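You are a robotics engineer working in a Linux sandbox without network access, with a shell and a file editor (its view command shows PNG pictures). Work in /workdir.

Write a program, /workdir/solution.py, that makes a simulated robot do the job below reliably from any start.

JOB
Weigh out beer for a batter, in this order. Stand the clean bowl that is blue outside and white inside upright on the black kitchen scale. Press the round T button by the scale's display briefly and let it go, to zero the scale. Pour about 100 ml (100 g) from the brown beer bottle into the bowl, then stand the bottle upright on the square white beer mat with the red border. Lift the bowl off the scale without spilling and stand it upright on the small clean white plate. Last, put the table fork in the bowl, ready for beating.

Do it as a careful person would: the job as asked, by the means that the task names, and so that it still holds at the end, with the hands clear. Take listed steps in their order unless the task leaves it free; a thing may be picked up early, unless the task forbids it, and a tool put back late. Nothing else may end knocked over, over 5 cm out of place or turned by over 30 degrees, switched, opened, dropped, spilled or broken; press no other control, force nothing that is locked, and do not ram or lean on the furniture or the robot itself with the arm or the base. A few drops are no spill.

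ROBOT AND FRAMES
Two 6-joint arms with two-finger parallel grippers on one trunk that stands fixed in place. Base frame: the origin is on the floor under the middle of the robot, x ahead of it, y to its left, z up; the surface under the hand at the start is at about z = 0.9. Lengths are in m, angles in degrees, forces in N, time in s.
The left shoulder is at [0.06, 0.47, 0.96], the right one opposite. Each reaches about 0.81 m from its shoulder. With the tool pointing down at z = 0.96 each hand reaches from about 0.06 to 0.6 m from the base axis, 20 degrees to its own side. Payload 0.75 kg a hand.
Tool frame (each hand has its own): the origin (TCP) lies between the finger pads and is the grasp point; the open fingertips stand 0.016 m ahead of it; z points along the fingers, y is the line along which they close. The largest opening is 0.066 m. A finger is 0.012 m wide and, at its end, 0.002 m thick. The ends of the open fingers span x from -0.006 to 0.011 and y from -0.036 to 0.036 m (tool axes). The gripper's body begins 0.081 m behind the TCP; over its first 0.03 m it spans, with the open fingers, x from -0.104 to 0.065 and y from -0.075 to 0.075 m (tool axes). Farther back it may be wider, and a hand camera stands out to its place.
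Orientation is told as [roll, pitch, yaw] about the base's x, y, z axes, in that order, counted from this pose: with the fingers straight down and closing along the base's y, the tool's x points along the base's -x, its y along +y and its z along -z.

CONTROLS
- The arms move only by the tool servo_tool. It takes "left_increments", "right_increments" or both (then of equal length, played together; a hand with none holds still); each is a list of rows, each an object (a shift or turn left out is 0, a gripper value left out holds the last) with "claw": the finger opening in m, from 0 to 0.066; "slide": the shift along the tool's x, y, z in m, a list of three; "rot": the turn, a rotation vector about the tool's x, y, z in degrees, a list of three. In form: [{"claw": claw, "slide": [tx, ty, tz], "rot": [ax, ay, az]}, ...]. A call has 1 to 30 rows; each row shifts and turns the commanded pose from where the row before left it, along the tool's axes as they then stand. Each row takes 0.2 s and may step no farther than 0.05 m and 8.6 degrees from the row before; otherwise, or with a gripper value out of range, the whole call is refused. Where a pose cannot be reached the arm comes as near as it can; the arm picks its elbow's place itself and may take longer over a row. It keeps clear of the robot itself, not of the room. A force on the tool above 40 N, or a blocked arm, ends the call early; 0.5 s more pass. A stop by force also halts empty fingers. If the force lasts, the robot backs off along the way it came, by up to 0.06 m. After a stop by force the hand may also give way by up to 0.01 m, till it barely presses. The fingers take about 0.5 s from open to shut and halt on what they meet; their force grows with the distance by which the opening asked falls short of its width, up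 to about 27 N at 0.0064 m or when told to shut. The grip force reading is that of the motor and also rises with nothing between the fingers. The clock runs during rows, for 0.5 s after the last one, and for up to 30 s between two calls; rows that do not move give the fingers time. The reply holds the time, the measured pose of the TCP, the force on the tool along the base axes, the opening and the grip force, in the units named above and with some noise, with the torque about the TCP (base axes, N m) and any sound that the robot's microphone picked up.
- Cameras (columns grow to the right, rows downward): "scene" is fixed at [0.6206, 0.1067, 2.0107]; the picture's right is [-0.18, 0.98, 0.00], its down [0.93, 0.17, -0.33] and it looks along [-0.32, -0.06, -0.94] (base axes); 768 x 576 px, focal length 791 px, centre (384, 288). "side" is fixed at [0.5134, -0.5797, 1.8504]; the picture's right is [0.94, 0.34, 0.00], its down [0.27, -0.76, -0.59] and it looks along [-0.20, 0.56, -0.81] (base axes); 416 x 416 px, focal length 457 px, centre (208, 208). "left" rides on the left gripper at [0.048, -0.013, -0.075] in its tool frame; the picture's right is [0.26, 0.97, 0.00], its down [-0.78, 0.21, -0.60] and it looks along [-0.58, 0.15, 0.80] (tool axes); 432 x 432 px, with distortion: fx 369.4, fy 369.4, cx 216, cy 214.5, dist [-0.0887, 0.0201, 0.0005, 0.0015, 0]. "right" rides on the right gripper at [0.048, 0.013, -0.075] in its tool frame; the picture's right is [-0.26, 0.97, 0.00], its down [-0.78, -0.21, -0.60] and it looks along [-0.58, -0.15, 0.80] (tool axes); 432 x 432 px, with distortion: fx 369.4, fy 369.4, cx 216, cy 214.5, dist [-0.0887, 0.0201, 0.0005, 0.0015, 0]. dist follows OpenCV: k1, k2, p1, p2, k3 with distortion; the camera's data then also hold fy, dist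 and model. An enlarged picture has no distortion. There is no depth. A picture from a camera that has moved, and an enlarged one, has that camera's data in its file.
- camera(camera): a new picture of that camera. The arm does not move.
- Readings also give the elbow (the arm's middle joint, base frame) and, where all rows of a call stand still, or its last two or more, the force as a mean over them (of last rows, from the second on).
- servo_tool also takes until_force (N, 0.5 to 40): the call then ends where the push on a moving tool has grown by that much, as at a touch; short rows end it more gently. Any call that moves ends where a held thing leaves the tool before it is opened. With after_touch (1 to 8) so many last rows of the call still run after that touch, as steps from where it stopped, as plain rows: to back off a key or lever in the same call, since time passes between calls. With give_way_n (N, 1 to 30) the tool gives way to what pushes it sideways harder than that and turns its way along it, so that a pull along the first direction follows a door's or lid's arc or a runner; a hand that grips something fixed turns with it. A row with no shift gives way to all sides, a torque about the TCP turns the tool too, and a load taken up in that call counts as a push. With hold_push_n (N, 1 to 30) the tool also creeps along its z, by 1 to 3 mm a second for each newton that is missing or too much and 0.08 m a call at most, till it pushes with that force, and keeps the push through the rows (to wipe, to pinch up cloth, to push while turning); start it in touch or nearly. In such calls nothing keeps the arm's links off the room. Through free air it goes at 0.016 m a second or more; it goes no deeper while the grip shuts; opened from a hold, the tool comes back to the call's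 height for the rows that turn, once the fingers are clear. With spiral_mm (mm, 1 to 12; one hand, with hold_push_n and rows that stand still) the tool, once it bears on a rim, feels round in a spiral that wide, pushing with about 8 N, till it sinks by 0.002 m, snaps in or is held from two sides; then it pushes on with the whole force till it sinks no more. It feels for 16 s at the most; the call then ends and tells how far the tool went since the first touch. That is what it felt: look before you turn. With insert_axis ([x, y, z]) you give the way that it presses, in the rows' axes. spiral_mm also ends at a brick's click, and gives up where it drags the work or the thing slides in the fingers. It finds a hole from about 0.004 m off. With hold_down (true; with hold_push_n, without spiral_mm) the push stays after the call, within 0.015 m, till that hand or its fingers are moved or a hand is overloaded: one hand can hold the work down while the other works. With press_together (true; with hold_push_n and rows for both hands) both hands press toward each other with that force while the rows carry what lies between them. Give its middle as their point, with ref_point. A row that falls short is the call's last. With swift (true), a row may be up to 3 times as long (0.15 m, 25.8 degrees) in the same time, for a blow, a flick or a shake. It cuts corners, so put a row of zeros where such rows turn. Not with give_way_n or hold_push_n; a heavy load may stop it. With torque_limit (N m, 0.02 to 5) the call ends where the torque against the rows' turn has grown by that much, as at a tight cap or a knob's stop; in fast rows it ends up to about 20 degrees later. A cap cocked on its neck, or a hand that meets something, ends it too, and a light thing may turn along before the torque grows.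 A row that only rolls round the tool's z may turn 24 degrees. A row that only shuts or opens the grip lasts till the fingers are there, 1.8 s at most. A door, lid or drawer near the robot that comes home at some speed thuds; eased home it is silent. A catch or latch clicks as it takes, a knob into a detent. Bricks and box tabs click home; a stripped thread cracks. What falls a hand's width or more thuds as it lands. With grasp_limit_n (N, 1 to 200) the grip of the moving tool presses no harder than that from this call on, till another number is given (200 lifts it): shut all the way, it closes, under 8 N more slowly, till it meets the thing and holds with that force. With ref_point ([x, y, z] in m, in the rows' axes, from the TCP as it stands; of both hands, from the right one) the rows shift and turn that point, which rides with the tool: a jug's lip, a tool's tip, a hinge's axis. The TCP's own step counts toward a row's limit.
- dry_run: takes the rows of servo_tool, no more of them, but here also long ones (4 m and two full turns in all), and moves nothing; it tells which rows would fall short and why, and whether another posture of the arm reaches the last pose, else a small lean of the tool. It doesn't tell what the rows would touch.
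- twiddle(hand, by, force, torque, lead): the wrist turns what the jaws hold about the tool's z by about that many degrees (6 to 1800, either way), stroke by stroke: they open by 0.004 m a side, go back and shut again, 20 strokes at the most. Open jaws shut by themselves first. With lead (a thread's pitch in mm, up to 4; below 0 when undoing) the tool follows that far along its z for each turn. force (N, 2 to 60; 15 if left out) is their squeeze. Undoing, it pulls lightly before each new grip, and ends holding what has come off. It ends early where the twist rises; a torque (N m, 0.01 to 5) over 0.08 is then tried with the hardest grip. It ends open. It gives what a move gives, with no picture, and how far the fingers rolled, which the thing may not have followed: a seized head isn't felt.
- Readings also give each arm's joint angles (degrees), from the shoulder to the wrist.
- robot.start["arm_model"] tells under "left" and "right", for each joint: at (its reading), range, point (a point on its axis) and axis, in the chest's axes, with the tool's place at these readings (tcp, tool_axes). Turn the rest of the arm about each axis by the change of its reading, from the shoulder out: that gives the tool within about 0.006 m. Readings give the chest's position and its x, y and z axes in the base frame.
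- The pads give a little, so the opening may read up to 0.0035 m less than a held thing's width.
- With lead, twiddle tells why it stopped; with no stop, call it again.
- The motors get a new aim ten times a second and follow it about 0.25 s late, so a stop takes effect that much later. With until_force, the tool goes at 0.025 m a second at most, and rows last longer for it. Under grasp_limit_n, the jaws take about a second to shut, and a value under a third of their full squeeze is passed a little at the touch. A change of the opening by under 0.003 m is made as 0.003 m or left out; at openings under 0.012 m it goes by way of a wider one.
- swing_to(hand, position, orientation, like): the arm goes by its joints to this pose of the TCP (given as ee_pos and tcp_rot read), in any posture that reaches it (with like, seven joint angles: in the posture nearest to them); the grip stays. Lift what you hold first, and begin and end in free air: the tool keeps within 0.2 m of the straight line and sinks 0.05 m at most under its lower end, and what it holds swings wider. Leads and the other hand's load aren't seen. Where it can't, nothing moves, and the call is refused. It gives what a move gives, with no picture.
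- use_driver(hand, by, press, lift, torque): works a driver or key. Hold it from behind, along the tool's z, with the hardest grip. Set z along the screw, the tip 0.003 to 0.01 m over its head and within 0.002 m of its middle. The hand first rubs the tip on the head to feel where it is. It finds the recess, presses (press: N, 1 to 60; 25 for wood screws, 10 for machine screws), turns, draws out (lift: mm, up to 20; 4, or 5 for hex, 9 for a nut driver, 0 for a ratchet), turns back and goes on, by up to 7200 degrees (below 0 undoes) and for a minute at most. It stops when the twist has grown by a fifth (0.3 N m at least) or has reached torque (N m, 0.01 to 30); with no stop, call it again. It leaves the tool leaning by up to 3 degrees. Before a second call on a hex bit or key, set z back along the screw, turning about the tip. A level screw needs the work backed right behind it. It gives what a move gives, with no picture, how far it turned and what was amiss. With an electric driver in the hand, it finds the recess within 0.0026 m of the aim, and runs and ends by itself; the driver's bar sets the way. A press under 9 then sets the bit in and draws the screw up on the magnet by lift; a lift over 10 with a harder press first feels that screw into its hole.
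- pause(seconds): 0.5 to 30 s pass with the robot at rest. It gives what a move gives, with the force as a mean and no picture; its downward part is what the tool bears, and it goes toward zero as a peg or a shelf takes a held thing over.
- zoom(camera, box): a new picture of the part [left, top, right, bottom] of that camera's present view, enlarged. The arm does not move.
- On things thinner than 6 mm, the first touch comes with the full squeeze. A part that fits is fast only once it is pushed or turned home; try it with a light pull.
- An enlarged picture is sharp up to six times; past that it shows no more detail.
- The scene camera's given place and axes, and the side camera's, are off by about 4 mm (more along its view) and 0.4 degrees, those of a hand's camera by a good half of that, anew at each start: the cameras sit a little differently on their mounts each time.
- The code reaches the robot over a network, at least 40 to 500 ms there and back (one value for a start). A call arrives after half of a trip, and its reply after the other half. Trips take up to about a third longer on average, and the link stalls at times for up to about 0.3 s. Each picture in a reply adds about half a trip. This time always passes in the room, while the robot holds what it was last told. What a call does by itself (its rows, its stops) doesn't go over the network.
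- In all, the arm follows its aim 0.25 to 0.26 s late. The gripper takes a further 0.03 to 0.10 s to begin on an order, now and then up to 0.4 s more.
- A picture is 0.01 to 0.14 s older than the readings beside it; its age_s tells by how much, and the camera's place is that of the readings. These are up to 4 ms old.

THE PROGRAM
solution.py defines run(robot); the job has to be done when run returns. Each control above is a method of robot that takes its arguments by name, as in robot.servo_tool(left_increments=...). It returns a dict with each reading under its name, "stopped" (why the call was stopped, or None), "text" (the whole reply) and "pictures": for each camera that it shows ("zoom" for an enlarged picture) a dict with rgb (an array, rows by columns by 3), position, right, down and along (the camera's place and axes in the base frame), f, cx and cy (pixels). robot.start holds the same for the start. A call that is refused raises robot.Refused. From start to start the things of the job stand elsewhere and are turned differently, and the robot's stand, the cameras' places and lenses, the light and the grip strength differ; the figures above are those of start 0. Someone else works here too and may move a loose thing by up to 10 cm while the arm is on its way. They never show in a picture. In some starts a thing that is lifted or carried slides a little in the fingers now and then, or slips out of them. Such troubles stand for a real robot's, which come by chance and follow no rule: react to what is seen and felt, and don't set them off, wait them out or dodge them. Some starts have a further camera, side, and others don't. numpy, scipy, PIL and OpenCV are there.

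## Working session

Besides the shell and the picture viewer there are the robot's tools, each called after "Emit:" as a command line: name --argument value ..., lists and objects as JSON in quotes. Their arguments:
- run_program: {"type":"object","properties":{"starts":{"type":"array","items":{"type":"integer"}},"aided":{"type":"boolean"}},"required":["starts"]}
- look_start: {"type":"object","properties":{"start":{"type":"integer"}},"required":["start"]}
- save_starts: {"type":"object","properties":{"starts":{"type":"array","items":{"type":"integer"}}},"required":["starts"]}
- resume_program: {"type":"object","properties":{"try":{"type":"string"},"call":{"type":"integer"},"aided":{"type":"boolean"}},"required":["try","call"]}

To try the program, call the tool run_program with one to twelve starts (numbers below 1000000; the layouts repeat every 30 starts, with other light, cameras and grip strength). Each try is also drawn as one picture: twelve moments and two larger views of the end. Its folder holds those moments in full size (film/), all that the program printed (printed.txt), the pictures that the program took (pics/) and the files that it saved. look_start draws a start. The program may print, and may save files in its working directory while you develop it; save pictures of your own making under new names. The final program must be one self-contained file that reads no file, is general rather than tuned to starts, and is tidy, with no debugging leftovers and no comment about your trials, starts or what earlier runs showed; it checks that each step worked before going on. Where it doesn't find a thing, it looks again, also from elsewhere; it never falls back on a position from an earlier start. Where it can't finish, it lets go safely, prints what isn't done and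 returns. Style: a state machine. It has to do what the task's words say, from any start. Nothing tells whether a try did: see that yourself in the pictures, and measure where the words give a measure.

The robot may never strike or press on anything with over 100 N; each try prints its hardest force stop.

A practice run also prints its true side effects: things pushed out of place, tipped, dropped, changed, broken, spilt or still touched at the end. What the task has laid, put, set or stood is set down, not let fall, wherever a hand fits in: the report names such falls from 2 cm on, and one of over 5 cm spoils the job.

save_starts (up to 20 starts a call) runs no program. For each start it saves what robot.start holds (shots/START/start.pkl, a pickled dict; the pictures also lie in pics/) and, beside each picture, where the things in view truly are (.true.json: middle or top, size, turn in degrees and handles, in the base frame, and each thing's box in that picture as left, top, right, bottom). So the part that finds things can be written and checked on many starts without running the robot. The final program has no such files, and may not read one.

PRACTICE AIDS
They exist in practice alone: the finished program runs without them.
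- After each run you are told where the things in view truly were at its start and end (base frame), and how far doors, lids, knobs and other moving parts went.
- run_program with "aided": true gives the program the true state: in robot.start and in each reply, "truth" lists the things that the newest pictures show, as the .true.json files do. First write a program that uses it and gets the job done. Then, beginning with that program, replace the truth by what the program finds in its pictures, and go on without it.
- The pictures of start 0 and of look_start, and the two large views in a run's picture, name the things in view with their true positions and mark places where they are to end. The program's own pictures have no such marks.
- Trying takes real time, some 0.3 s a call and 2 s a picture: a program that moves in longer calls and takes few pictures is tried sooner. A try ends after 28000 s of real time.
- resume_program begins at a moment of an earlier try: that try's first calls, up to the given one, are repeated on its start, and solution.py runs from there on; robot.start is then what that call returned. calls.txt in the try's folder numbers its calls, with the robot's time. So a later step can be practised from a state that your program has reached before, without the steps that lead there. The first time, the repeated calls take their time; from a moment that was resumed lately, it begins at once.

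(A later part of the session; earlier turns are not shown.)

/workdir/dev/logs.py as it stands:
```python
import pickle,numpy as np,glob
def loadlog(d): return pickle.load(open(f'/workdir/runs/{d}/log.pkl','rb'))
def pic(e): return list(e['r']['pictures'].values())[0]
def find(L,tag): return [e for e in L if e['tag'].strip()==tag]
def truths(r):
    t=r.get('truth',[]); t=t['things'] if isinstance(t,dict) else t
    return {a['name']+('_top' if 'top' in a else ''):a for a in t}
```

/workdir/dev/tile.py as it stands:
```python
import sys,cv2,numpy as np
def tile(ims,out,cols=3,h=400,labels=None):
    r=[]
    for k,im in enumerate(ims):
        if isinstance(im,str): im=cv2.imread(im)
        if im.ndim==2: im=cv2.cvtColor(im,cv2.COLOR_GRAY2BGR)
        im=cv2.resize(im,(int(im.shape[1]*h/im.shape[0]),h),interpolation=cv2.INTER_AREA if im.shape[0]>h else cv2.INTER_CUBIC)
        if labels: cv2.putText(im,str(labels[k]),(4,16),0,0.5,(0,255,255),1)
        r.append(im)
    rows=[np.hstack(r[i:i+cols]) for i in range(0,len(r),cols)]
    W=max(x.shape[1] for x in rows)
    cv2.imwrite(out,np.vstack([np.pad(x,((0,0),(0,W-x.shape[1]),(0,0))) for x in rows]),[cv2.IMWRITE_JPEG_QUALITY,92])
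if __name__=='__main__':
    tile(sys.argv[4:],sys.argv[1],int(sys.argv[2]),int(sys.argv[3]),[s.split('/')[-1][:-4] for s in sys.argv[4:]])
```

```bash
cd /workdir && cat src/p5_display.py src/p6_eyes.py src/p7_plan.py
```

```text
# ---------------------------------------------------------------- the scale's display

GLYPH_ART = """\
  ..+..   |   ...    |  ..++.   |   ....   |    ..+.  | .#######.|   .+..   |..+++++++.|   ....   |  ..+..   | .++++.++.|
 .#####+  |  .###.   | .#####+. | .+####+  |    +###. | +#######.| .+####+  |+########.| .+####+  | .+####+  | +##++###.|
 +##++##. | +####+   |.###+###+ |.###+###+ |   .####. | +#+      | +##++##. |.++++####.|.##+.+##+ |.##++###. |.##+  +##.|
.##.  ##+ |.++###+   |.##. .### |.##.  ##+ |   +####. | +#+      |.##.  .+. |     .##+.|+##.  ##+ |+##. .##+ |+##.  .##.|
.##.  +## | . .##+   | ..   +##.| ..   +#+ |  .#++##. | ##++++.  |+#+       |     +##. |+##   +#+ |+#+   +## |+##    ##.|
+##   .##.|   .##.   |     .##+ |     .##. | .+#.+##. | ########.|+##.+++.  |    .##+  | ##+.+##. |+##   +##.|+##    ##.|
+##   .##.|   .##.   |    .+##. |   .###.  | .#+ .##. | ##+..+##+|+#######. |    +##.  | .#####+  |+##+ .###.|+##   .##.|
+##   .##.|   .##.   |   .###.  |   .###+. |.++. .##. |       +##|+##+.+##+ |   .##.   | +#+++##. | ########.|.##+  +##.|
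+##   +## |   .##.   |  .##+.   |     .##+ |+#+..+##+ |       .##|+##   +## |   +##.   |+#+.  +#+.|  +++++## | +##+++##.|
.##   +#+ |   .##.   | .##+     | .    .##.|#########+|       .##|+##   +## |  .##+    |+#+   +##+|      +#+ |  .++..##.|
.##.  +#+ |   .##+   |.###.     |+##.  +##.|.++++###+.|.++    +##|.##.  +#+ |  .##.    |+#+   +##.| ..   +#+ |      .##.|
 +##++##. | .++###+. |+###+++++ |.###++##+ |     +##. |.##+..+##+| ###++##. |  +##.    |.##+.+##+ |.##+++#+. | +#+  +## |
  +####.  |.+######+.|+#######+ | .#####+. |     .##. | +######+ | .+####.  |  +#+     | +#####+  | .####+.  | .###+##. |
   ....   | ........ | ........ |   ....   |      ..  |  .++++.  |   .+..   |   ..     |   ...    |   ...    |  .+++.   |"""
GLYPHS = [cv2.GaussianBlur(cv2.resize(np.float32([[" .+#".index(mark) for mark in line.split("|")[index]]
                                                  for line in GLYPH_ART.split("\n")]), (20, 28)), (0, 0), 0.7)
          for index in range(11)]
DIGIT_WIDTH = 0.556


def read_display(view, scale_pose):
    """The grams on the display, or None if they cannot be read for sure. The text is centred and shrinks to fit."""
    image = view.rgb @ GREEN
    cell = grid(np.arange(36) - 17.5, np.arange(28) - 13.5) * DIGIT_WIDTH / 20

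    def likeness(across, down, size):
        flat = (cell + (down, across)) * size - (0.0022, 0)
        ink = -sample(image, view.project(placed(scale_pose, Scale.display - np.c_[flat, np.zeros(len(flat))])))
        return np.array([cv2.matchTemplate(ink.reshape(36, 28), glyph, cv2.TM_CCOEFF_NORMED).max() for glyph in GLYPHS])

    readings = []
    for count in (1, 2, 3):
        width = DIGIT_WIDTH * count + 0.889
        size = min(0.021, 0.051 / width)
        digits = np.array([likeness((k + 0.5) * DIGIT_WIDTH - width / 2, 0, size)[:10] for k in range(count)])
        ranked = np.sort(digits)
        fit = min(ranked[:, -1].min(), likeness(width / 2 - 0.305, 0.19, size)[10])
        if fit > 0.8 and (ranked[:, -1] - ranked[:, -2]).min() > 0.02:
            readings.append((fit, int("".join(map(str, digits.argmax(1))))))
    return max(readings)[1] if readings else None


# ---------------------------------------------------------------- looking for things

NEAR_CORNER, FAR_CORNER = np.array([0.18, -0.6]), np.array([0.74, 0.62])


class Eyes:
    """Takes pictures and finds things in them."""

    def __init__(self, link, world):
        self.link, self.world = link, world
        self.first = {name: View(name, picture, world.arms) for name, picture in link.robot.start["pictures"].items()}
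        self.fixed = [name for name in ("scene", "side") if name in self.first]
        self.mounts = {name: compose(invert(arm.read_pose()), self.first[name].given)
                       for name, arm in world.arms.items()}

    def preview(self, camera):
        """What is known of a picture before it is taken."""
        view = copy.copy(self.first[camera])
        view.note_arms(self.world.arms)
        if camera in self.mounts:
            view.given = compose(self.world.arms[camera].read_pose(), self.mounts[camera])
        self.world.admit(view)
        return view

    def take(self, camera, around=None, reach=0.0):
        """A new picture; with around, enlarged to that reach round this point."""
        arguments = {}
        if around is not None:
            view = self.preview(camera)
            local = view.local(around)
            half = np.maximum(reach * view.focal[0] / max(local[2], 0.05), view.size.min() / 12)
            half = half * view.size / view.size.min()
            if (half < 0.45 * view.size).all():
                centre = np.clip(view.pixels(local), half, view.size - half)
                arguments["box"] = [int(round(edge)) for edge in (*(centre - half), *(centre + half))]
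        reply = self.link.call("zoom" if arguments else "camera", camera=camera, **arguments)
        view = View(camera, reply["pictures"]["zoom" if arguments else camera], self.world.arms)
        self.world.admit(view)
        return view

    def visible_share(self, camera, thing):
        return Outline(self.world, self.preview(camera), thing, self.world.mean).visible.mean()

    def sees(self, view, thing):
        """Whether the picture shows the thing about where it is thought to be; the estimate is refined if so."""
        self.world.loosen(thing.name, [0.002, 0.002, 0, 0, 0, 1 * DEG * (len(thing.yaws) > 1)])
        return thing in self.world.update(view)

    def discovers(self, view, thing, low, high, heights):
        """Search a rectangle for the thing, and take it as found if its edges fit there."""
        world = self.world
        guesses = [(*world.search(view, thing, low, high, height), height) for height in heights]
        for pose, score, height in sorted(guesses, key=lambda guess: -guess[1]):
            if score > thing.least_score:
                before = world.mean.copy(), world.cov.copy(), list(world.things), dict(world.blocks)
                world.put(thing, at_height(pose, world.support(thing, pose[:2])), pose[2], 0.006)
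                if thing in world.update(view):
                    return True
                world.mean, world.cov, world.things, world.blocks = before
        return False

    def spots(self, camera, thing):
        """Look at a thing with one camera; where it is not as it was, search round that place."""
        place = self.world.place(thing)
        view = self.take(camera, *((place + thing.height * UP / 2, 0.2) if camera in self.fixed else ()))
        return self.sees(view, thing) or self.discovers(view, thing, place[:2] - 0.13, place[:2] + 0.13,
                                                        sorted({round(place[2], 3), COUNTER}))

    def confirm(self, thing):
        """Look at a thing with the cameras that show most of it. None means that it is hidden from them all."""
        shares = {camera: self.visible_share(camera, thing) for camera in self.first}
        cameras = sorted((camera for camera in shares if shares[camera] > 0.35 or camera == "scene"),
                         key=lambda camera: -shares[camera] - 0.25 * (camera == "scene"))
        if any(self.spots(camera, thing) for camera in cameras):
            return True
        return False if max(shares[camera] for camera in cameras) > 0.6 else None

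    def scan(self, camera, thing, whole):
        """Search the whole counter: in the camera's whole picture first, then in enlarged parts of it."""
        world = self.world
        heights = [COUNTER]
        if self.discovers(whole, thing, NEAR_CORNER, FAR_CORNER, heights):
            if camera not in self.fixed or self.sees(self.take(camera, world.place(thing), 0.2), thing):
                return True
            world.things.remove(thing)
        if camera in self.fixed:
            for y in (0.15, -0.15, 0.42, -0.42):
                centre = np.array([0.45, y, COUNTER])
                if self.discovers(self.take(camera, centre, 0.28), thing, centre[:2] - 0.26, centre[:2] + 0.26, heights):
                    return True
        return False

    def grams(self, camera, scale, refit=True):
        view = self.take(camera, self.world.place(scale, scale.display), 0.05)
        grams = None if refit else read_display(view, self.world.pose(scale))
        if grams is None and self.world.update(view, [scale]):
            grams = read_display(view, self.world.pose(scale))
        return grams


# ---------------------------------------------------------------- planning

MAST = (-0.17, 0.0, 0.06, 2.5)
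BACK_HEIGHT = 1.03
HOVER = 0.05
# The bottle's tilt, and how far its mouth is then short of the bowl's middle and above the rim.
POUR_PATH = np.array([(0, 0.15, 0.19), (30, 0.072, 0.165), (45, 0.034, 0.13), (55, 0.018, 0.105), (60, 0.015, 0.093),
                      (75, 0.015, 0.07), (90, 0.015, 0.056), (110, 0.015, 0.05)])


def crowding(gaps, wanted=0.035):
    """Cost of the least gaps (last axis) to a number of obstacles."""
    return np.where(gaps.min(-1) > 0.003, ((np.maximum(wanted - gaps, 0) / 0.012) ** 2).sum(-1), np.inf)


def ball_gaps(centres, radii, others, other_radii):
    return norm(centres[..., None, :] - others[..., None, :, :]) - radii[:, None] - other_radii


class Planner:
    """Chooses postures and ways that keep clear of the things, the back of the counter and the robot itself."""

    def __init__(self, world):
        self.world = world
        self.back = FAR_CORNER[0]

    def balls(self, arm, q, opening, grip=None, load=None):
        centres, radii = arm_balls(arm.shoulder, q, opening)
        if load is None:
            return centres, radii
        held = placed(compose(arm.forward(q), grip), load.balls[:, :3])
        return np.concatenate([centres, held], -2), np.r_[radii, load.balls[:, 3]]

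    def balls_now(self, arm, q=None):
        """The balls of an arm and its load, as it stands or in other postures."""
        load = self.world.load_of(arm)
        return self.balls(arm, arm.joints() if q is None else q, arm.width(), load and self.world.in_hand(load), load)

    def post_gaps(self, thing, centres, radii):
        posts = np.array(thing.posts() if thing else [MAST], float).reshape(-1, 4)
        if thing:
            posts[:, [0, 1, 3]] = placed(self.world.pose(thing), posts[:, [0, 1, 3]])
        aside = np.maximum(norm(centres[..., None, :2] - posts[:, :2]) - posts[:, 2], 0)
        return np.hypot(aside, np.maximum(centres[..., 2:] - posts[:, 3], 0)).min(-1, initial=1) - radii

    def cost(self, arm, q, balls, touch=(), ignore=(), avoid=None):
        """Cost of each path of postures (path, step, joint). The fingers may touch some things; some do not count."""
        total = strain(q)
        able = np.isfinite(total)
        centres, radii = balls(q[able])
        index = np.arange(len(radii))
        fingers, arm_end = index < FINGER_BALLS, HAND_BALLS + 11
        outer = (index <= HAND_BALLS) | (index >= arm_end)
        moving = (index < arm_end - 2) | outer
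        gaps = [np.where(fingers & bool(touch) | ~moving, 1, centres[..., 2] - radii - COUNTER),
                np.hypot(np.maximum(self.back - centres[..., 0], 0),
                         np.maximum(centres[..., 2] - BACK_HEIGHT, 0)) - radii + 0.015]
        gaps += [np.where(fingers & (thing in touch), 1, self.post_gaps(thing, centres, radii))
                 for thing in self.world.things + [None] if thing not in ignore and not (thing and thing.holder)]
        own = slice(arm_end - 4, arm_end)
        gaps.append(ball_gaps(centres[..., outer, :], radii[outer], centres[..., own, :], radii[own]).min(-1))
        other = next(other for other in self.world.arms.values() if other is not arm)
        gaps.append(ball_gaps(centres, radii, *(avoid or self.balls_now(other))).min(-1) - 0.01)
        total[able] += crowding(np.stack([gap.min((-1, -2)) for gap in gaps], -1))
        return total

    def reach_cost(self, arm, pose, bend, opening, steps, **options):
        """Postures and cost for an array of tool poses, each with some shifted copies (pose, step, xyz)."""
        rot, pos = pose
        shifted = pos[:, None] + np.stack(np.broadcast_arrays(0 * pos, *steps), 1)
        q = arm.inverse(np.repeat(rot[:, None], shifted.shape[1], 1), shifted, bend)
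        return q, self.cost(arm, q, lambda some: self.balls(arm, some, opening), **options)

    def route(self, arm, goal, pace, turn):
        """Rows of a clear way to a posture, or None. A load turns about the upright only."""
        start, t = arm.wanted(), np.linspace(0, 1, 41)
        first, last = arm.forward(start)[0], arm.forward(goal)[0]
        loaded = self.world.load_of(arm) is not None
        change = last @ first.T
        yaw = np.arctan2(change[1, 0] - change[0, 1], change[0, 0] + change[1, 1])
        options = grid([0, 0.03, 0.07, 0.12, 0.18, 0.26], [0, 0.2], [yaw, yaw - np.copysign(2 * np.pi, yaw)][:1 + loaded])
        paths = []
        for lift, wait, spin in options:
            share = smooth((t - wait) / (1 - 2 * wait))
            rot, _, _, wrist = chain(arm.shoulder, start + share[:, None] * (goal - start))
            if loaded:
                rest = rot_log((rot_z(spin) @ first).T @ last)
                rot = rot_z(share * spin) @ first @ rot_exp(share[:, None] * rest)
            hop = lift * smooth(np.minimum(t, 1 - t) / (0.5 - wait))
            paths.append(arm.inverse(rot, wrist + rot[..., 2] * WRIST_TO_TCP + hop[:, None] * UP))
        paths = np.array(paths)
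        costs = self.cost(arm, paths[:, 3:], lambda some: self.balls_now(arm, some)) + 5 * options[:, 0] + options[:, 1]
        if not np.isfinite(costs.min()):
            return None
        return self.paced(arm, paths[costs.argmin()], pace, turn)

    def paced(self, arm, path, pace, turn):
        """The same path in rows that start and end softly."""
        rot, pos = arm.forward(path)
        effort = np.r_[0, np.cumsum(np.max([norm(np.diff(pos, axis=0)) / pace,
                                            norm(rot_log(np.swapaxes(rot[:-1], 1, 2) @ rot[1:])) / (turn * DEG),
                                            np.abs(np.diff(path, axis=0)).max(1) / (1.3 * turn * DEG)], 0) + 1e-9)]
        wanted = effort[-1] * eased(int(1.5 * effort[-1]) + 2)
        return np.stack([np.interp(wanted, effort, joint) for joint in path.T], 1)

    def viewpoints(self, arm, mount, point, distances, wish=(0, 0), avoid=None):
        """Postures from which the hand's camera has a clear view of a point, the best first.

        The wish is the hand's yaw, counted from the way the arm points, and its lean.
        """
        yaw, lean, roll, distance = grid(np.arange(-90, 91, 15) * DEG, np.arange(-40, 31, 10) * DEG,
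                                         np.array([-20, 0, 20]) * DEG, distances).T
        rot = rot_z(bearing(point - arm.shoulder) + yaw) @ rot_y(lean) @ rot_x(roll) @ TOOL_DOWN
        eye = point - rot @ mount[0] @ unit([0, -0.22, 1]) * distance[:, None]
        q, cost = self.reach_cost(arm, (rot, eye - rot @ mount[1]), 1, OPEN, [], avoid=avoid)
        able = np.flatnonzero(np.isfinite(cost))
        ray = point + np.linspace(0.05, 0.9, 12)[:, None] * (eye[able] - point)[:, None]
        width = np.linspace(0.025, 0.005, 12)
        other = next(other for other in self.world.arms.values() if other is not arm)
        gaps = [ball_gaps(ray, width, *(avoid or self.balls_now(other))).min((1, 2))]
        gaps += [self.post_gaps(thing, ray, 0).min(1) for thing in self.world.things if thing.is_tall
                 and not thing.holder and norm((self.world.place(thing) - point)[:2]) > thing.radius]
        cost = cost[able] + ((np.maximum(0.02 - np.stack(gaps, -1), 0) / 0.008) ** 2).sum(-1) + (
            ((yaw - wish[0]) / 0.7) ** 2 + ((lean - wish[1]) / 0.4) ** 2 + (roll / 0.5) ** 2
            + ((distance - distances[0]) / 0.08) ** 2)[able]
        return q[able[np.argsort(cost)], 0]

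    def bowl_grasp(self, bowl, spot, parked):
        """The arm and rim grasp that best take the bowl to a spot, with the postures at both ends."""
        sides, pitches = np.arange(0, 360, 15) * DEG, np.arange(-45, 46, 15) * DEG
        choices = grid([-1, 1], pitches, sides)
        rot, pos = bowl.grasp(choices[:, 2], choices[:, 0], choices[:, 1])
        best = np.inf, None
        for arm in self.world.arms.values():
            if self.world.load_of(arm):
                continue
            (take, take_cost), (put, put_cost) = (
                self.reach_cost(arm, (rot, pos + place), 1, OPEN, [-0.07 * rot[..., 2], 0.06 * UP],
                                touch=[bowl], ignore=[bowl], avoid=parked[arm.name])
                for place in (self.world.place(bowl), spot))
            take, put = take[:, 0].reshape(-1, len(sides), 1, 6), put[:, 0].reshape(-1, 1, len(sides), 6)
            cost = (take_cost + (choices[:, 1] / 0.4) ** 2).reshape(-1, len(sides), 1) + put_cost.reshape(-1, 1, len(sides))
            cost = np.nan_to_num(cost + 0.4 * norm(take - put) ** 2, nan=np.inf, posinf=np.inf)
            grip, first, last = np.unravel_index(cost.argmin(), cost.shape)
            if cost.min() < best[0]:
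                flip, pitch, side = choices[grip * len(sides) + first]
                best = cost.min(), (arm, bowl.grasp(side, flip, pitch), take[grip, first, 0], put[grip, 0, last])
        if best[1] is None:
            raise Trouble("no way to carry the bowl")
        return best[1]

    def stand_options(self, arm, thing, grip, spot, bend, avoid=None):
        """Tool poses that stand a held thing on a spot, with their postures (down, backed off, above) and costs."""
        rot, pos = compose((rot_z(np.arange(0, 360, 7.5) * DEG), spot), invert(grip))
        q, cost = self.reach_cost(arm, (rot, pos), bend, OPEN, [-0.07 * rot[..., 2], HOVER * UP],
                                  touch=[thing], ignore=[thing], avoid=avoid)
        return (rot, pos), q, cost

    def pour_poses(self, arm, grip, rim, side, skew, tilts):
        """Tool poses that tilt the held bottle over the bowl's rim, the hand pointing to that side."""
        way = heading(side - arm.side * np.pi / 2 + skew)
        rot = rot_exp(np.cross(UP, way) * tilts[:, None] * DEG) @ rot_z(side - bearing(grip[0][2]))
        back, high = (np.interp(tilts, POUR_PATH[:, 0], POUR_PATH[:, column])[:, None] for column in (1, 2))
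        return compose((rot, rim - back * way + high * UP - rot[..., 2] * Bottle.height), invert(grip))

    def pour_options(self, arm, bottle, grip, rim, avoid):
        """Ways (side, skew) to pour, with their postures from upright to fully tilted and their costs."""
        ways = grid(np.arange(-90, 91, 10) * DEG, np.arange(-20, 21, 10) * DEG)
        q = np.array([arm.inverse(*self.pour_poses(arm, grip, rim, *way, np.linspace(0, 100, 9)), -1) for way in ways])
        cost = self.cost(arm, q, lambda some: self.balls(arm, some, OPEN, grip, bottle), ignore=[bottle], avoid=avoid)
        return ways, q, cost + (ways[:, 1] / 0.3) ** 2

    def bottle_grasp(self, bottle, rim, spot, parked):
        """The arm and grasp that best take the bottle, pour from it if a rim is given, and stand it on a spot."""
        sides, best = np.arange(-120, 121, 7.5) * DEG, (np.inf, None)
        for arm in self.world.arms.values():
            for pitch in np.array([10, 17, 25]) * DEG:
                rot, pos = bottle.grasp(sides, pitch)
                q, cost = self.reach_cost(arm, (rot, pos + self.world.place(bottle)), -1, OPEN,
                                          [-0.06 * rot[..., 2], -0.11 * rot[..., 2], HOVER * UP],
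                                          touch=[bottle], avoid=parked[arm.name])
                if not np.isfinite(cost.min()):
                    continue
                grip = invert(bottle.grasp(0.0, pitch))
                total = cost.min() + 6 * pitch + self.stand_options(arm, bottle, grip, spot, -1, parked[arm.name])[2].min()
                if rim is not None:
                    total += self.pour_options(arm, bottle, grip, rim, parked[arm.name])[2].min()
                if total < best[0]:
                    best = total, (arm, bottle.grasp(sides[cost.argmin()], pitch), q[cost.argmin(), 2])
        if best[1] is None:
            raise Trouble("no way to carry the bottle")
        return best[1]

    def lay_options(self, arm, fork, grip, bowl, avoid=None):
        """Ways to lay the held fork in the bowl, with their postures (down, backed off, above) and costs."""
        ways = np.arange(0, 360, 10) * DEG
        rot, pos = compose(fork.lying_in_bowl(ways), invert(grip))
        q, cost = self.reach_cost(arm, (rot, pos + self.world.place(bowl)), 1, fork.opening,
                                  [-0.07 * rot[..., 2], HOVER * UP], touch=[bowl], avoid=avoid)
        return ways, q, cost

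    def fork_grasp(self, fork, bowl, parked):
        """The arm and grasp that best take the fork and lay it in the bowl."""
        choices, best = grid([-1, 1], np.array([-13, 0, 13]) * DEG), (np.inf, None)
        for arm in self.world.arms.values():
            for flip, pitch in choices:
                grasp = fork.grasp(flip, pitch)
                rot, pos = compose(self.world.pose(fork), grasp)
                q, cost = self.reach_cost(arm, (rot[None], pos[None]), 1, fork.opening, [-0.08 * rot[:, 2]],
                                          touch=[fork], avoid=parked[arm.name])
                _, ends, end_cost = self.lay_options(arm, fork, invert(grasp), bowl, parked[arm.name])
                total = cost[0] + 4 * abs(pitch) + np.nanmin(np.r_[np.inf, end_cost + 0.3 * norm(ends[:, 0] - q[0, 0]) ** 2])
                if total < best[0]:
                    best = total, (arm, grasp, q[0, 1])
        if best[1] is None:
            raise Trouble("no way to carry the fork")
        return best[1]

    def press_options(self, scale, parked):
        """The arm and the tool's axes that best press the scale's button with shut fingers."""
        yaw, lean = grid(np.arange(-90, 91, 15) * DEG, np.arange(-35, 1, 5) * DEG).T
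        best = np.inf, None
        for arm in self.world.arms.values():
            if self.world.load_of(arm):
                continue
            button = self.world.place(scale, scale.button)
            rot = rot_z(bearing(button - arm.shoulder) + yaw) @ rot_y(lean) @ TOOL_DOWN
            q, cost = self.reach_cost(arm, (rot, button - rot @ FINGERTIP), 1, 0.0, [0.1 * UP],
                                      touch=[scale], avoid=parked[arm.name])
            cost += (lean / 0.3) ** 2 + (yaw / 1.5) ** 2
            if cost.min() < best[0]:
                best = cost.min(), (arm, rot[cost.argmin()], q[cost.argmin(), 1])
        if best[1] is None:
            raise Trouble("no way to the scale's button")
        return best[1]
```

```bash
cd /workdir && cat src/p8_moves.py src/p9_job.py; cat dev/shim.py dev/lib.py
```

```text
# ---------------------------------------------------------------- handling

class Hands:
    """Both arms at work: going places, watching, taking things up and setting them down."""

    def __init__(self, link, world, eyes, planner):
        self.link, self.world, self.eyes, self.planner = link, world, eyes, planner
        self.arms = list(world.arms.values())
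        self.parked = {arm.name: planner.balls(self.other(arm), self.rest(self.other(arm)), OPEN) for arm in self.arms}

    def other(self, arm):
        return next(other for other in self.arms if other is not arm)

    def rest(self, arm):
        """Out to the side, where the arm hides nothing."""
        place = at_height(arm.shoulder + (0.14, 0.25 * arm.side, 0), COUNTER + 0.3)
        return arm.inverse(rot_z(60 * DEG * arm.side) @ TOOL_DOWN, place, 1)

    def high(self, arm, bend):
        """High over the robot's own stand, where the wrist can bend through to its other side."""
        return np.array([-65 * arm.side, -20, 105, 0, 60 * bend, 0]) * DEG

    def check(self, arm, why=None):
        """Stop the step if a move was cut short or the load is gone."""
        load = self.world.load_of(arm)
        if load and not load.held_width[0] < arm.width() < load.held_width[1]:
            raise Trouble(f"the {load.name} is no longer in the hand")
        if why:
            raise Trouble(f"the {arm.name} arm stopped: {why}")

    def travel(self, arm, goals, claw=None):
        """Go to the first of these postures to which there is a clear way. Returns its number."""
        load = self.world.load_of(arm)
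        if arm.lost_aim and not load:
            arm.swing(arm.joints())
        if len(goals) and goals[0][4] * arm.wanted()[4] < 0:
            if not self.world.load_of(self.other(arm)):
                self.park(self.other(arm), unless_clear_of=self.high(arm, 0))
            self.travel(arm, [self.high(arm, np.sign(arm.wanted()[4]))])
            arm.swing(self.high(arm, np.sign(goals[0][4])))
        for number, goal in enumerate(goals[:12]):
            path = self.planner.route(arm, goal, *((0.028, 5.0) if load else (0.045, 7.5)))
            if path is not None:
                self.check(arm, arm.follow(path, claw=claw))
                return number
        raise Trouble(f"no clear way for the {arm.name} arm")

    def park(self, arm, unless_clear_of=None):
        if unless_clear_of is not None:
            passing = self.planner.balls(self.other(arm), unless_clear_of, OPEN)
            if ball_gaps(*passing, *self.planner.balls_now(arm)).min() > 0.08:
                return
        if np.abs(arm.wanted() - self.rest(arm)).max() > 10 * DEG:
            self.travel(arm, [self.rest(arm)], OPEN)

    def watch(self, arm, point, distances, skip=0, **options):
        """Turn this hand's camera to a point."""
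        postures = self.planner.viewpoints(arm, self.eyes.mounts[arm.name], point, distances, **options)
        self.travel(arm, postures[skip::3], OPEN)

    def stand_by(self, arm, point, way):
        """Let the free arm watch a point from beside the way of the working arm, or else keep out of that way."""
        helper = self.other(arm)
        if self.world.load_of(helper):
            return
        centres, radii = self.planner.balls_now(arm, way)
        try:
            self.watch(helper, point, (0.3, 0.38, 0.48), avoid=(centres.reshape(-1, 3), np.tile(radii, len(way)) + 0.02))
        except Trouble:
            self.park(helper)

    def take(self, arm, thing, grasp, standoffs, look):
        """Close in on a thing, looking at it from each standoff, then grip and lift it. grasp() gives the tool's pose."""
        for standoff in standoffs:
            rot, pos = grasp()
            self.check(arm, arm.move(rot, pos - rot[:, 2] * standoff, pace=0.025))
            arm.settle(0.0015)
            before = self.world.place(thing)
            if not look() or norm(self.world.place(thing) - before) > 0.012:
                raise Trouble(f"the {thing.name} is not where it was")
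        rot, pos = grasp()
        if norm(np.cross(pos - arm.goal()[1], rot[:, 2])) > 0.001:
            self.check(arm, arm.move(rot, pos - rot[:, 2] * standoffs[-1], pace=0.01))
        self.check(arm, arm.move(rot, pos, pace=0.012, claw=thing.opening))
        arm.settle(0.002, 2)
        self.check(arm, arm.grip(0))
        if not thing.held_width[0] < arm.width() < thing.held_width[1]:
            raise Trouble(f"the fingers missed the {thing.name}")
        across = unit(at_height(rot[:, 1], 0))
        self.world.attach(thing, arm, across * (across @ (arm.pose()[1] - pos)))
        self.check(arm, arm.shift(HOVER * UP, pace=0.018))
        arm.settle(0.004, 2)
        self.check(arm)

    def stand(self, thing, base=None):
        """Set a held thing down on its base, or back where it stood."""
        arm, world = thing.holder, self.world

        def seat():
            return world.place(base, base.seat) if base else thing.last_stand

        for _ in range(4):
            spot = seat()
            (rots, places), q, cost = self.planner.stand_options(arm, thing, world.in_hand(thing), spot,
                                                                 np.sign(arm.wanted()[4]))
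            cost = cost + 0.4 * norm(np.nan_to_num(q[:, 2]) - arm.wanted()) ** 2
            order = np.argsort(cost)[:np.isfinite(cost).sum()]
            chosen = order[self.travel(arm, q[order, 2])]
            arm.settle(0.004, 2)
            if base and self.eyes.confirm(base) is False:
                raise Trouble(f"the {base.name} is not where it was")
            if norm(seat() - spot) < 0.012:
                break
        else:
            raise Trouble(f"the {base.name} does not stay in its place")
        rot, pos = rots[chosen], places[chosen] + seat() - spot
        self.check(arm, arm.move(rot, pos + 0.02 * UP, pace=0.015))
        arm.settle(0.003, 2, np.diag([1, 1, 0.2]))
        self.check(arm)
        self.check(arm, arm.move(rot, pos - 0.003 * UP, least=9, trim=np.zeros(6)))
        landed = world.place(thing)
        arm.relax()
        self.let_go(arm, thing.opening)
        world.put(thing, at_height(landed, seat()[2]))
        self.back_off(arm)

    def let_go(self, arm, opening):
        arm.grip(opening, rows=2)
        if arm.width() < opening - 0.006:
            arm.grip(opening, rows=4)

    def back_off(self, arm, distance=0.07):
        self.check(arm, arm.shift(-distance * arm.goal()[0][:, 2], pace=0.018))


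# ---------------------------------------------------------------- the job

TARGET_GRAMS = 100
MOST_TILT = 104
MOST_TRIES = 6


class Job:
    """A state machine: each state does one step and checks it; the next state follows from what holds by then."""

    def __init__(self, robot):
        self.link, self.world = Link(robot), World()
        self.world.arms.update({name: Arm(self.link, self.world, name) for name in ("left", "right")})
        self.eyes, self.planner = Eyes(self.link, self.world), Planner(self.world)
        self.hands = Hands(self.link, self.world, self.eyes, self.planner)
        self.bowl, self.scale, self.bottle = Bowl(), Scale(), Bottle()
        self.mat, self.plate, self.fork = Mat(), Plate(), Fork()
        self.surveyed = self.calibrated = self.zeroed = self.poured = self.fork_in = self.inspected = False
        self.grams = self.pressed = self.tilt = 0

    def next_state(self):
        if not self.surveyed:
            return self.survey
        if not self.calibrated:
            return self.calibrate
        if not self.poured:
            if not self.stands(self.bowl, self.scale):
                return self.bowl_to_scale
            return self.pour if self.zeroed else self.zero_scale
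        if not self.stands(self.bottle, self.mat):
            return self.bottle_to_mat
        if not self.stands(self.bowl, self.plate):
            return self.bowl_to_plate
        if not self.fork_in:
            return self.fork_to_bowl
        return None if self.inspected else self.inspect

    def run(self):
        tries = {}
        while state := self.next_state():
            name = state.__name__.replace("_", " ")
            tries[name] = tries.get(name, 0) + 1
            if tries[name] > MOST_TRIES:
                return self.give_up()
            print(f"{self.link.now():6.1f} s  {name}")
            try:
                state()
            except (Trouble, self.link.robot.Refused) as trouble:
                print(f"{self.link.now():6.1f} s  trouble: {trouble}")
                self.attempt(self.recover)
        print(f"Done: {self.grams} g of beer, bottle on the mat, bowl on the plate, fork in the bowl.")

    def attempt(self, action, *arguments):
        try:
            action(*arguments)
        except (Trouble, self.link.robot.Refused) as trouble:
            print(f"{self.link.now():6.1f} s  trouble: {trouble}")

    def stands(self, thing, base):
        if thing.holder or thing not in self.world.things or base not in self.world.things:
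            return False
        return norm((self.world.place(thing) - self.world.place(base, base.seat))[:2]) < base.seat_margin

    def rim(self):
        return self.world.place(self.bowl, self.bowl.height * UP)

    def require(self, *things):
        for thing in things:
            if not thing.holder and self.eyes.confirm(thing) is False:
                raise Trouble(f"the {thing.name} is not where it was")

    # ---- finding the things

    def survey(self):
        for arm in self.hands.arms:
            if not self.world.load_of(arm):
                if self.planner.back == FAR_CORNER[0]:
                    arm.swing(self.hands.rest(arm))
                self.hands.park(arm)
        wanted = [self.plate, self.scale, self.mat, self.bowl, self.bottle]
        for camera in self.eyes.fixed:
            missing = [thing for thing in wanted if thing not in self.world.things]
            whole = missing and self.eyes.take(camera)
            for thing in missing:
                self.eyes.scan(camera, thing, whole)
        for thing in wanted:
            if thing not in self.world.things:
                self.search_by_hand(thing)
        self.planner.back = max(self.world.place(self.scale)[0] + 0.125, self.world.place(self.bottle)[0] + 0.05)
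        self.surveyed = True

    def search_by_hand(self, thing):
        for y in (0.15, -0.15, 0.38, -0.38):
            arm = self.world.arms["left" if y > 0 else "right"]
            if not self.world.load_of(arm):
                self.hands.watch(arm, np.array([0.42, y, COUNTER]), (0.42, 0.48))
                view = self.eyes.take(arm.name)
                self.world.update(view)
                found = self.eyes.scan(arm.name, thing, view)
                self.hands.park(arm)
                if found:
                    return
        raise Trouble(f"the {thing.name} is nowhere to be seen")

    def calibrate(self):
        """Look at known things from several sides with each hand, to learn where the hands truly are."""
        world = self.world
        display, plate, bowl = world.place(self.scale, self.scale.display), world.place(self.plate), self.rim()
        for name, points in (("right", (plate, (plate + display) / 2, display)),
                             ("left", (bowl, (bowl + world.place(self.mat)) / 2, (bowl + display) / 2))):
            arm, good = world.arms[name], 0
            for point, wish in zip(points, ((0, -0.1), (-1.1, 0.3), (1.1, -0.3))):
                self.hands.watch(arm, point, (0.33, 0.28, 0.38), wish=(wish[0] * -arm.side, wish[1]))
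                good += bool(world.update(self.eyes.take(name)))
            if good < 2:
                raise Trouble(f"the {name} hand's camera does not see the things")
            if name == "right":
                self.hands.park(arm)
        self.calibrated = True

    # ---- the steps

    def bowl_to_scale(self):
        if self.bottle.holder:
            self.hands.stand(self.bottle)
        self.zeroed = False
        self.carry_bowl(self.scale)

    def bowl_to_plate(self):
        self.carry_bowl(self.plate)

    def carry_bowl(self, base):
        hands, world, bowl = self.hands, self.world, self.bowl
        if not bowl.holder:
            self.require(bowl, base)
            spot = world.place(base, base.seat)
            arm, (rot, pos), first, last = self.planner.bowl_grasp(bowl, spot, hands.parked)
            hands.park(hands.other(arm))
            hands.travel(arm, [arm.inverse(rot, world.place(bowl) + pos - 0.07 * rot[:, 2], 1)], OPEN)
            sight = world.place(base, base.display) if base is self.scale else spot
            hands.stand_by(arm, sight, np.linspace(first, last, 4))
            hands.take(arm, bowl, lambda: (rot, world.place(bowl) + pos), [0.07],
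                       lambda: self.eyes.spots(arm.name, bowl) or self.eyes.confirm(bowl))
        arm = bowl.holder
        hands.stand(bowl, base)
        hands.park(arm)
        self.require(bowl, base)

    def read_scale(self, arm, avoid=None):
        """Bring this hand's camera to where it can read the display, and read it."""
        for skip in (0, 10, 40):
            self.hands.watch(arm, self.world.place(self.scale, self.scale.display), (0.22, 0.27, 0.33), skip, avoid=avoid)
            grams = self.eyes.grams(arm.name, self.scale)
            if grams is not None:
                return grams
        raise Trouble("the display cannot be read")

    def zero_scale(self):
        arm, rot, posture = self.planner.press_options(self.scale, self.hands.parked)
        if not self.world.load_of(self.hands.other(arm)):
            self.hands.park(self.hands.other(arm))
        if self.read_scale(arm) < 100 and not self.pressed:
            raise Trouble("the scale does not feel the bowl")
        self.hands.travel(arm, [posture])
        arm.settle()
        self.require(self.scale)
        press = self.world.place(self.scale, self.scale.button) - rot @ FINGERTIP
        self.hands.check(arm, arm.move(rot, press + 0.009 * UP, pace=0.02, claw=0))
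        arm.settle(0.001, 4)
        depth = 0.01 + 0.004 * min(self.pressed, 3)
        heights = np.r_[np.linspace(0.004, -depth, 4), -depth, 0, 0.015, 0.035, 0.06, 0.08, 0.09]
        self.pressed += 1
        self.hands.check(arm, arm.follow(arm.inverse(np.tile(rot, (len(heights), 1, 1)), press + heights[:, None] * UP)))
        if self.read_scale(arm) > 1:
            raise Trouble("the display does not show zero")
        self.zeroed = True
        self.hands.park(arm)

    def take_bottle(self, rim):
        world, bottle = self.world, self.bottle
        self.require(bottle)
        arm, (rot, pos), posture = self.planner.bottle_grasp(bottle, rim, world.place(self.mat, self.mat.seat),
                                                             self.hands.parked)
        self.hands.park(self.hands.other(arm))
        self.hands.travel(arm, [posture], OPEN)
        self.hands.take(arm, bottle, lambda: (rot, world.place(bottle) + pos), [0.11, 0.06, 0.03],
                        lambda: self.eyes.spots(arm.name, bottle))

    def measure_bottle(self):
        """See how the bottle sits in the fingers, in case it has slid."""
        view = self.eyes.take(self.bottle.holder.name)
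        for slack in (1, 4):
            self.world.loosen("bottle", slack * np.array([0.001, 0.001, 0.002, 0.7 * DEG, 0.7 * DEG, 0]))
            if self.world.update(view, [self.bottle]):
                return

    def pour(self):
        hands, bottle = self.hands, self.bottle
        if not bottle.holder:
            self.require(self.bowl)
            self.take_bottle(self.rim())
        arm = bottle.holder
        self.measure_bottle()
        rim = self.rim()
        ways, postures, cost = self.planner.pour_options(arm, bottle, self.world.in_hand(bottle), rim,
                                                         hands.parked[arm.name])
        if not np.isfinite(cost.min()):
            raise Trouble("no way to pour")
        way, postures = ways[cost.argmin()], postures[cost.argmin()]
        hands.travel(arm, postures[:1])
        centres, radii = self.planner.balls_now(arm, postures)
        reader = hands.other(arm)
        shown = self.read_scale(reader, (centres.reshape(-1, 3), np.tile(radii, len(postures))))
        if self.grams == 0 and shown > 3:
            self.zeroed = False
            raise Trouble("the display does not show zero")
        self.grams = shown
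        self.require(self.bowl)
        self.measure_bottle()
        if not self.stands(self.bowl, self.scale) or norm(self.rim() - rim) > 0.01:
            raise Trouble("the bowl is not where it was")
        grip, rim = self.world.in_hand(bottle), self.rim()

        def tilt_through(tilts):
            poses = self.planner.pour_poses(arm, grip, rim, *way, np.array(tilts, float))
            self.tilt = tilts[-1]
            hands.check(arm, arm.follow(arm.inverse(*poses)))

        self.tilt = 0
        hands.check(arm, arm.move(*(part[0] for part in self.planner.pour_poses(arm, grip, rim, *way, np.zeros(1)))))
        try:
            tilt_through(50 * eased(16))
            for _ in range(3):
                self.dose(tilt_through, reader)
                if self.grams >= TARGET_GRAMS - 5 or self.tilt >= MOST_TILT - 12:
                    break
        finally:
            if arm.width() > bottle.held_width[0]:
                tilt_through(self.tilt * (1 - eased(4 + int(self.tilt / 4))))
        self.poured = True

    def dose(self, tilt_through, reader):
        """Tilt on in steps that are sized by the display, and cut the stream off as it nears the target."""
        step, then, blind = 0.0, self.link.now() - 1, 0
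        while self.tilt < MOST_TILT:
            shown = self.eyes.grams(reader.name, self.scale, refit=False)
            if shown is None or not -6 < shown - self.grams < 120:
                blind += 1
                if blind > 1:
                    raise Trouble("the display cannot be read")
                continue
            rate = max(shown - self.grams, 0) / (self.link.now() - then)
            self.grams, then, blind = max(shown, self.grams), self.link.now(), 0
            if shown + rate >= TARGET_GRAMS - 1:
                break
            per_degree = np.interp(self.tilt, (60, 75, 82), (5, 13, 20))
            room = TARGET_GRAMS + 3 - shown - 2.2 * rate - 0.7 * step * per_degree * (shown > 0)
            step = np.clip(0.7 * room / per_degree, 0, np.interp(self.tilt, (68, 78), (3, 1.25)))
            tilt_through([self.tilt + step])
        tilt_through(self.tilt - np.array([5, 9, 10]))
        self.link.wait(1.5)
        self.grams = self.eyes.grams(reader.name, self.scale) or self.grams

    def bottle_to_mat(self):
        hands, bottle = self.hands, self.bottle
        if not bottle.holder:
            self.take_bottle(None)
        arm = bottle.holder
        self.require(self.mat)
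        self.measure_bottle()
        spot = self.world.place(self.mat, self.mat.seat)
        _, postures, cost = self.planner.stand_options(arm, bottle, self.world.in_hand(bottle), spot, -1, hands.parked[arm.name])
        if np.isfinite(cost.min()):
            hands.stand_by(arm, spot, np.linspace(arm.wanted(), postures[cost.argmin(), 2], 4))
        hands.stand(bottle, self.mat)
        self.eyes.spots(arm.name, bottle)
        hands.park(arm)
        self.require(bottle, self.mat)

    def fork_to_bowl(self):
        hands, world, fork = self.hands, self.world, self.fork
        if not fork.holder:
            for arm in hands.arms:
                hands.park(arm)
            self.find_fork()
            arm, grasp, posture = self.planner.fork_grasp(fork, self.bowl, hands.parked)
            hands.watch(arm, world.place(fork), (0.28, 0.24, 0.32), wish=(wrap(posture[0] - posture[5]) - posture[0], 0))
            if not self.eyes.spots_fork(arm.name, fork):
                raise Trouble("the fork is not where it was")
            arm, grasp, posture = self.planner.fork_grasp(fork, self.bowl, hands.parked)
            hands.travel(arm, [posture], OPEN)
            hands.take(arm, fork, lambda: compose(world.pose(fork), grasp), [0.08],
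                       lambda: self.eyes.spots_fork(arm.name, fork))
        arm = fork.holder
        self.require(self.bowl)
        grip = world.in_hand(fork)
        ways, q, cost = self.planner.lay_options(arm, fork, grip, self.bowl)
        cost = cost + 0.3 * norm(np.nan_to_num(q[:, 2]) - arm.wanted()) ** 2
        order = np.argsort(cost)[:np.isfinite(cost).sum()]
        way = ways[order[hands.travel(arm, q[order, 2])]]
        arm.settle()
        before = world.place(self.bowl)
        self.require(self.bowl)
        if norm(world.place(self.bowl) - before) > 0.012:
            raise Trouble("the bowl is not where it was")
        rot, pos = compose(fork.lying_in_bowl(way), invert(grip))
        hands.check(arm, arm.move(rot, pos + world.place(self.bowl) + 0.012 * UP, pace=0.015))
        arm.settle(0.0015)
        hands.check(arm, arm.move(rot, pos + world.place(self.bowl), least=4))
        hands.let_go(arm, fork.opening)
        fork.holder = None
        world.things.remove(fork)
        hands.back_off(arm)
        self.fork_in = True

    def find_fork(self):
        raise Trouble("the fork is nowhere to be seen")

    def inspect(self):
        for arm in self.hands.arms:
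            self.hands.park(arm)
        self.require(self.bowl, self.plate, self.bottle, self.mat)
        self.inspected = True

    # ---- when a step fails

    def recover(self):
        """Let go of what is not held well, get the free hands out of the way and look for everything anew."""
        world, hands = self.world, self.hands
        for arm in hands.arms:
            load = world.load_of(arm)
            if load and load.held_width[0] < arm.width() < load.held_width[1]:
                continue
            if load:
                spot = world.place(load)
                world.put(load, at_height(spot, world.support(load, spot[:2])), world.value(load.name)[5], 0.01)
            hands.let_go(arm, OPEN)
            if arm.pose()[1][2] < COUNTER + 0.16:
                self.attempt(hands.back_off, arm)
        for thing in list(world.things):
            if thing.has_edges and not thing.holder:
                self.eyes.confirm(thing)
        for arm in hands.arms:
            if not world.load_of(arm):
                hands.park(arm)
        for thing in list(world.things):
            if thing.has_edges and not thing.holder and self.eyes.confirm(thing) is False:
                world.things.remove(thing)
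                self.surveyed = False

    def give_up(self):
        for arm in self.hands.arms:
            load = self.world.load_of(arm)
            if load:
                self.attempt(self.hands.stand, load)
        for arm in self.hands.arms:
            if not self.world.load_of(arm):
                self.attempt(self.hands.park, arm)
        steps = (("bowl on the scale and scale zeroed", self.zeroed), ("beer poured", self.poured),
                 ("bottle on the mat", self.stands(self.bottle, self.mat)),
                 ("bowl on the plate", self.stands(self.bowl, self.plate)), ("fork in the bowl", self.fork_in),
                 ("last look", self.inspected))
        print("Not done: " + "; ".join(step for step, done in steps if not done) + ".")


def run(robot):
    Job(robot).run()
# ---- development shim
import os, sys, pickle, time
START=int(os.getcwd().split('start')[-1].split('_')[0])
sys.stdout=open('out.txt','w',buffering=1)
np.set_printoptions(precision=4,suppress=True,linewidth=200)
LOG=[]; TAG=['']; TRUTH={}
class Spy:
    def __init__(s,robot):
        s._r=robot; s.Refused=robot.Refused; s.start=robot.start; s.resumed='arm_model' not in robot.start or robot.start.get('time_s',1)>0
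        if s.resumed:
            f=f'/workdir/shots/{START}/start.pkl'
            if not os.path.exists(f): f=sorted(__import__('glob').glob(f'/workdir/runs/*_start{START}/start.pkl'))[0]
            first=pickle.load(open(f,'rb')); s.start={**first,**robot.pause(seconds=.5),'pictures':first['pictures']}
        else: pickle.dump(s.start,open('start.pkl','wb'))
        s.state=s.start; s._note('start',{},s.start)
    def _note(s,name,kw,r):
        t=r.get('truth',[]); t=t['things'] if isinstance(t,dict) else t
        for a in t: TRUTH[a['name']+('_top' if 'top' in a else '')]=a
        if 'left_ee_pos' in r: s.state={k:v for k,v in r.items() if k not in('pictures','text','truth')}
        LOG.append(dict(tag=f"{name} {kw.get('camera','')} {TAG[0]}".replace('  ',' '),kw=kw,r=r,state=s.state,extra=EXTRA()))
    def __getattr__(s,name):
        def f(**kw):
            r=getattr(s._r,name)(**kw); s._note(name,kw,r); return r
        return f
def EXTRA(): return None
def th(k):
    t=TRUTH[k]; return t['centre'],t.get('yaw'),t.get('tilt'),t.get('foot_top_z')
def run(robot):
    try: experiment(Spy(robot))
    finally: pickle.dump(LOG,open('log.pkl','wb'))
import sys,glob; sys.path.insert(0,'/workdir/dev')
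for f in sorted(glob.glob('/workdir/src/p*.py')): exec(compile(open(f).read(),f,'exec'))
from logs import *
from sheet import load,truth
from tile import tile
import time
np.set_printoptions(precision=4,suppress=True,linewidth=200)
NAMES={'plate':'side plate','bowl':'cereal bowl','mat':'beer mat','scale':'kitchen scale','bottle':'beer bottle','fork':'table fork'}
class FakeRobot:
    def __init__(s,start): s.start=start
def setup(start):
    link=Link(FakeRobot(start)); w=World(); w.arms.update({h:Arm(link,w,h) for h in('left','right')}); return link,w
def view_of(link,w,e):
    link.readings={**link.readings,**e['state']}; c=e['kw']['camera'] if 'kw' in e else e['tag'].split()[1]
    v=View(c,pic(e),w.arms); w.admit(v); return v
def draw(w,v,k=2,things=None):
    im=np.clip(v.rgb[:,:,::-1],0,255).astype(np.uint8); free=w.free_of_cover(v)
    im=cv2.resize(im,None,fx=k,fy=k,interpolation=cv2.INTER_CUBIC)
    cs,_=cv2.findContours(cv2.resize(1-free,None,fx=k,fy=k,interpolation=0),cv2.RETR_LIST,cv2.CHAIN_APPROX_SIMPLE); cv2.drawContours(im,cs,-1,(255,128,0),1)
    for t in things or w.things:
        o=Outline(w,v,t,w.mean); off,f=o.measure(4)
        for a,vis,ff,r in zip(o.at,o.visible,f,off/o.noise):
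            if v.within(a): cv2.circle(im,tuple(np.round((a+.5)*k-.5).astype(int)),2,(0,255,0) if ff and abs(r)<2.2 else (0,0,255) if vis else (255,0,255),-1)
    return im
```

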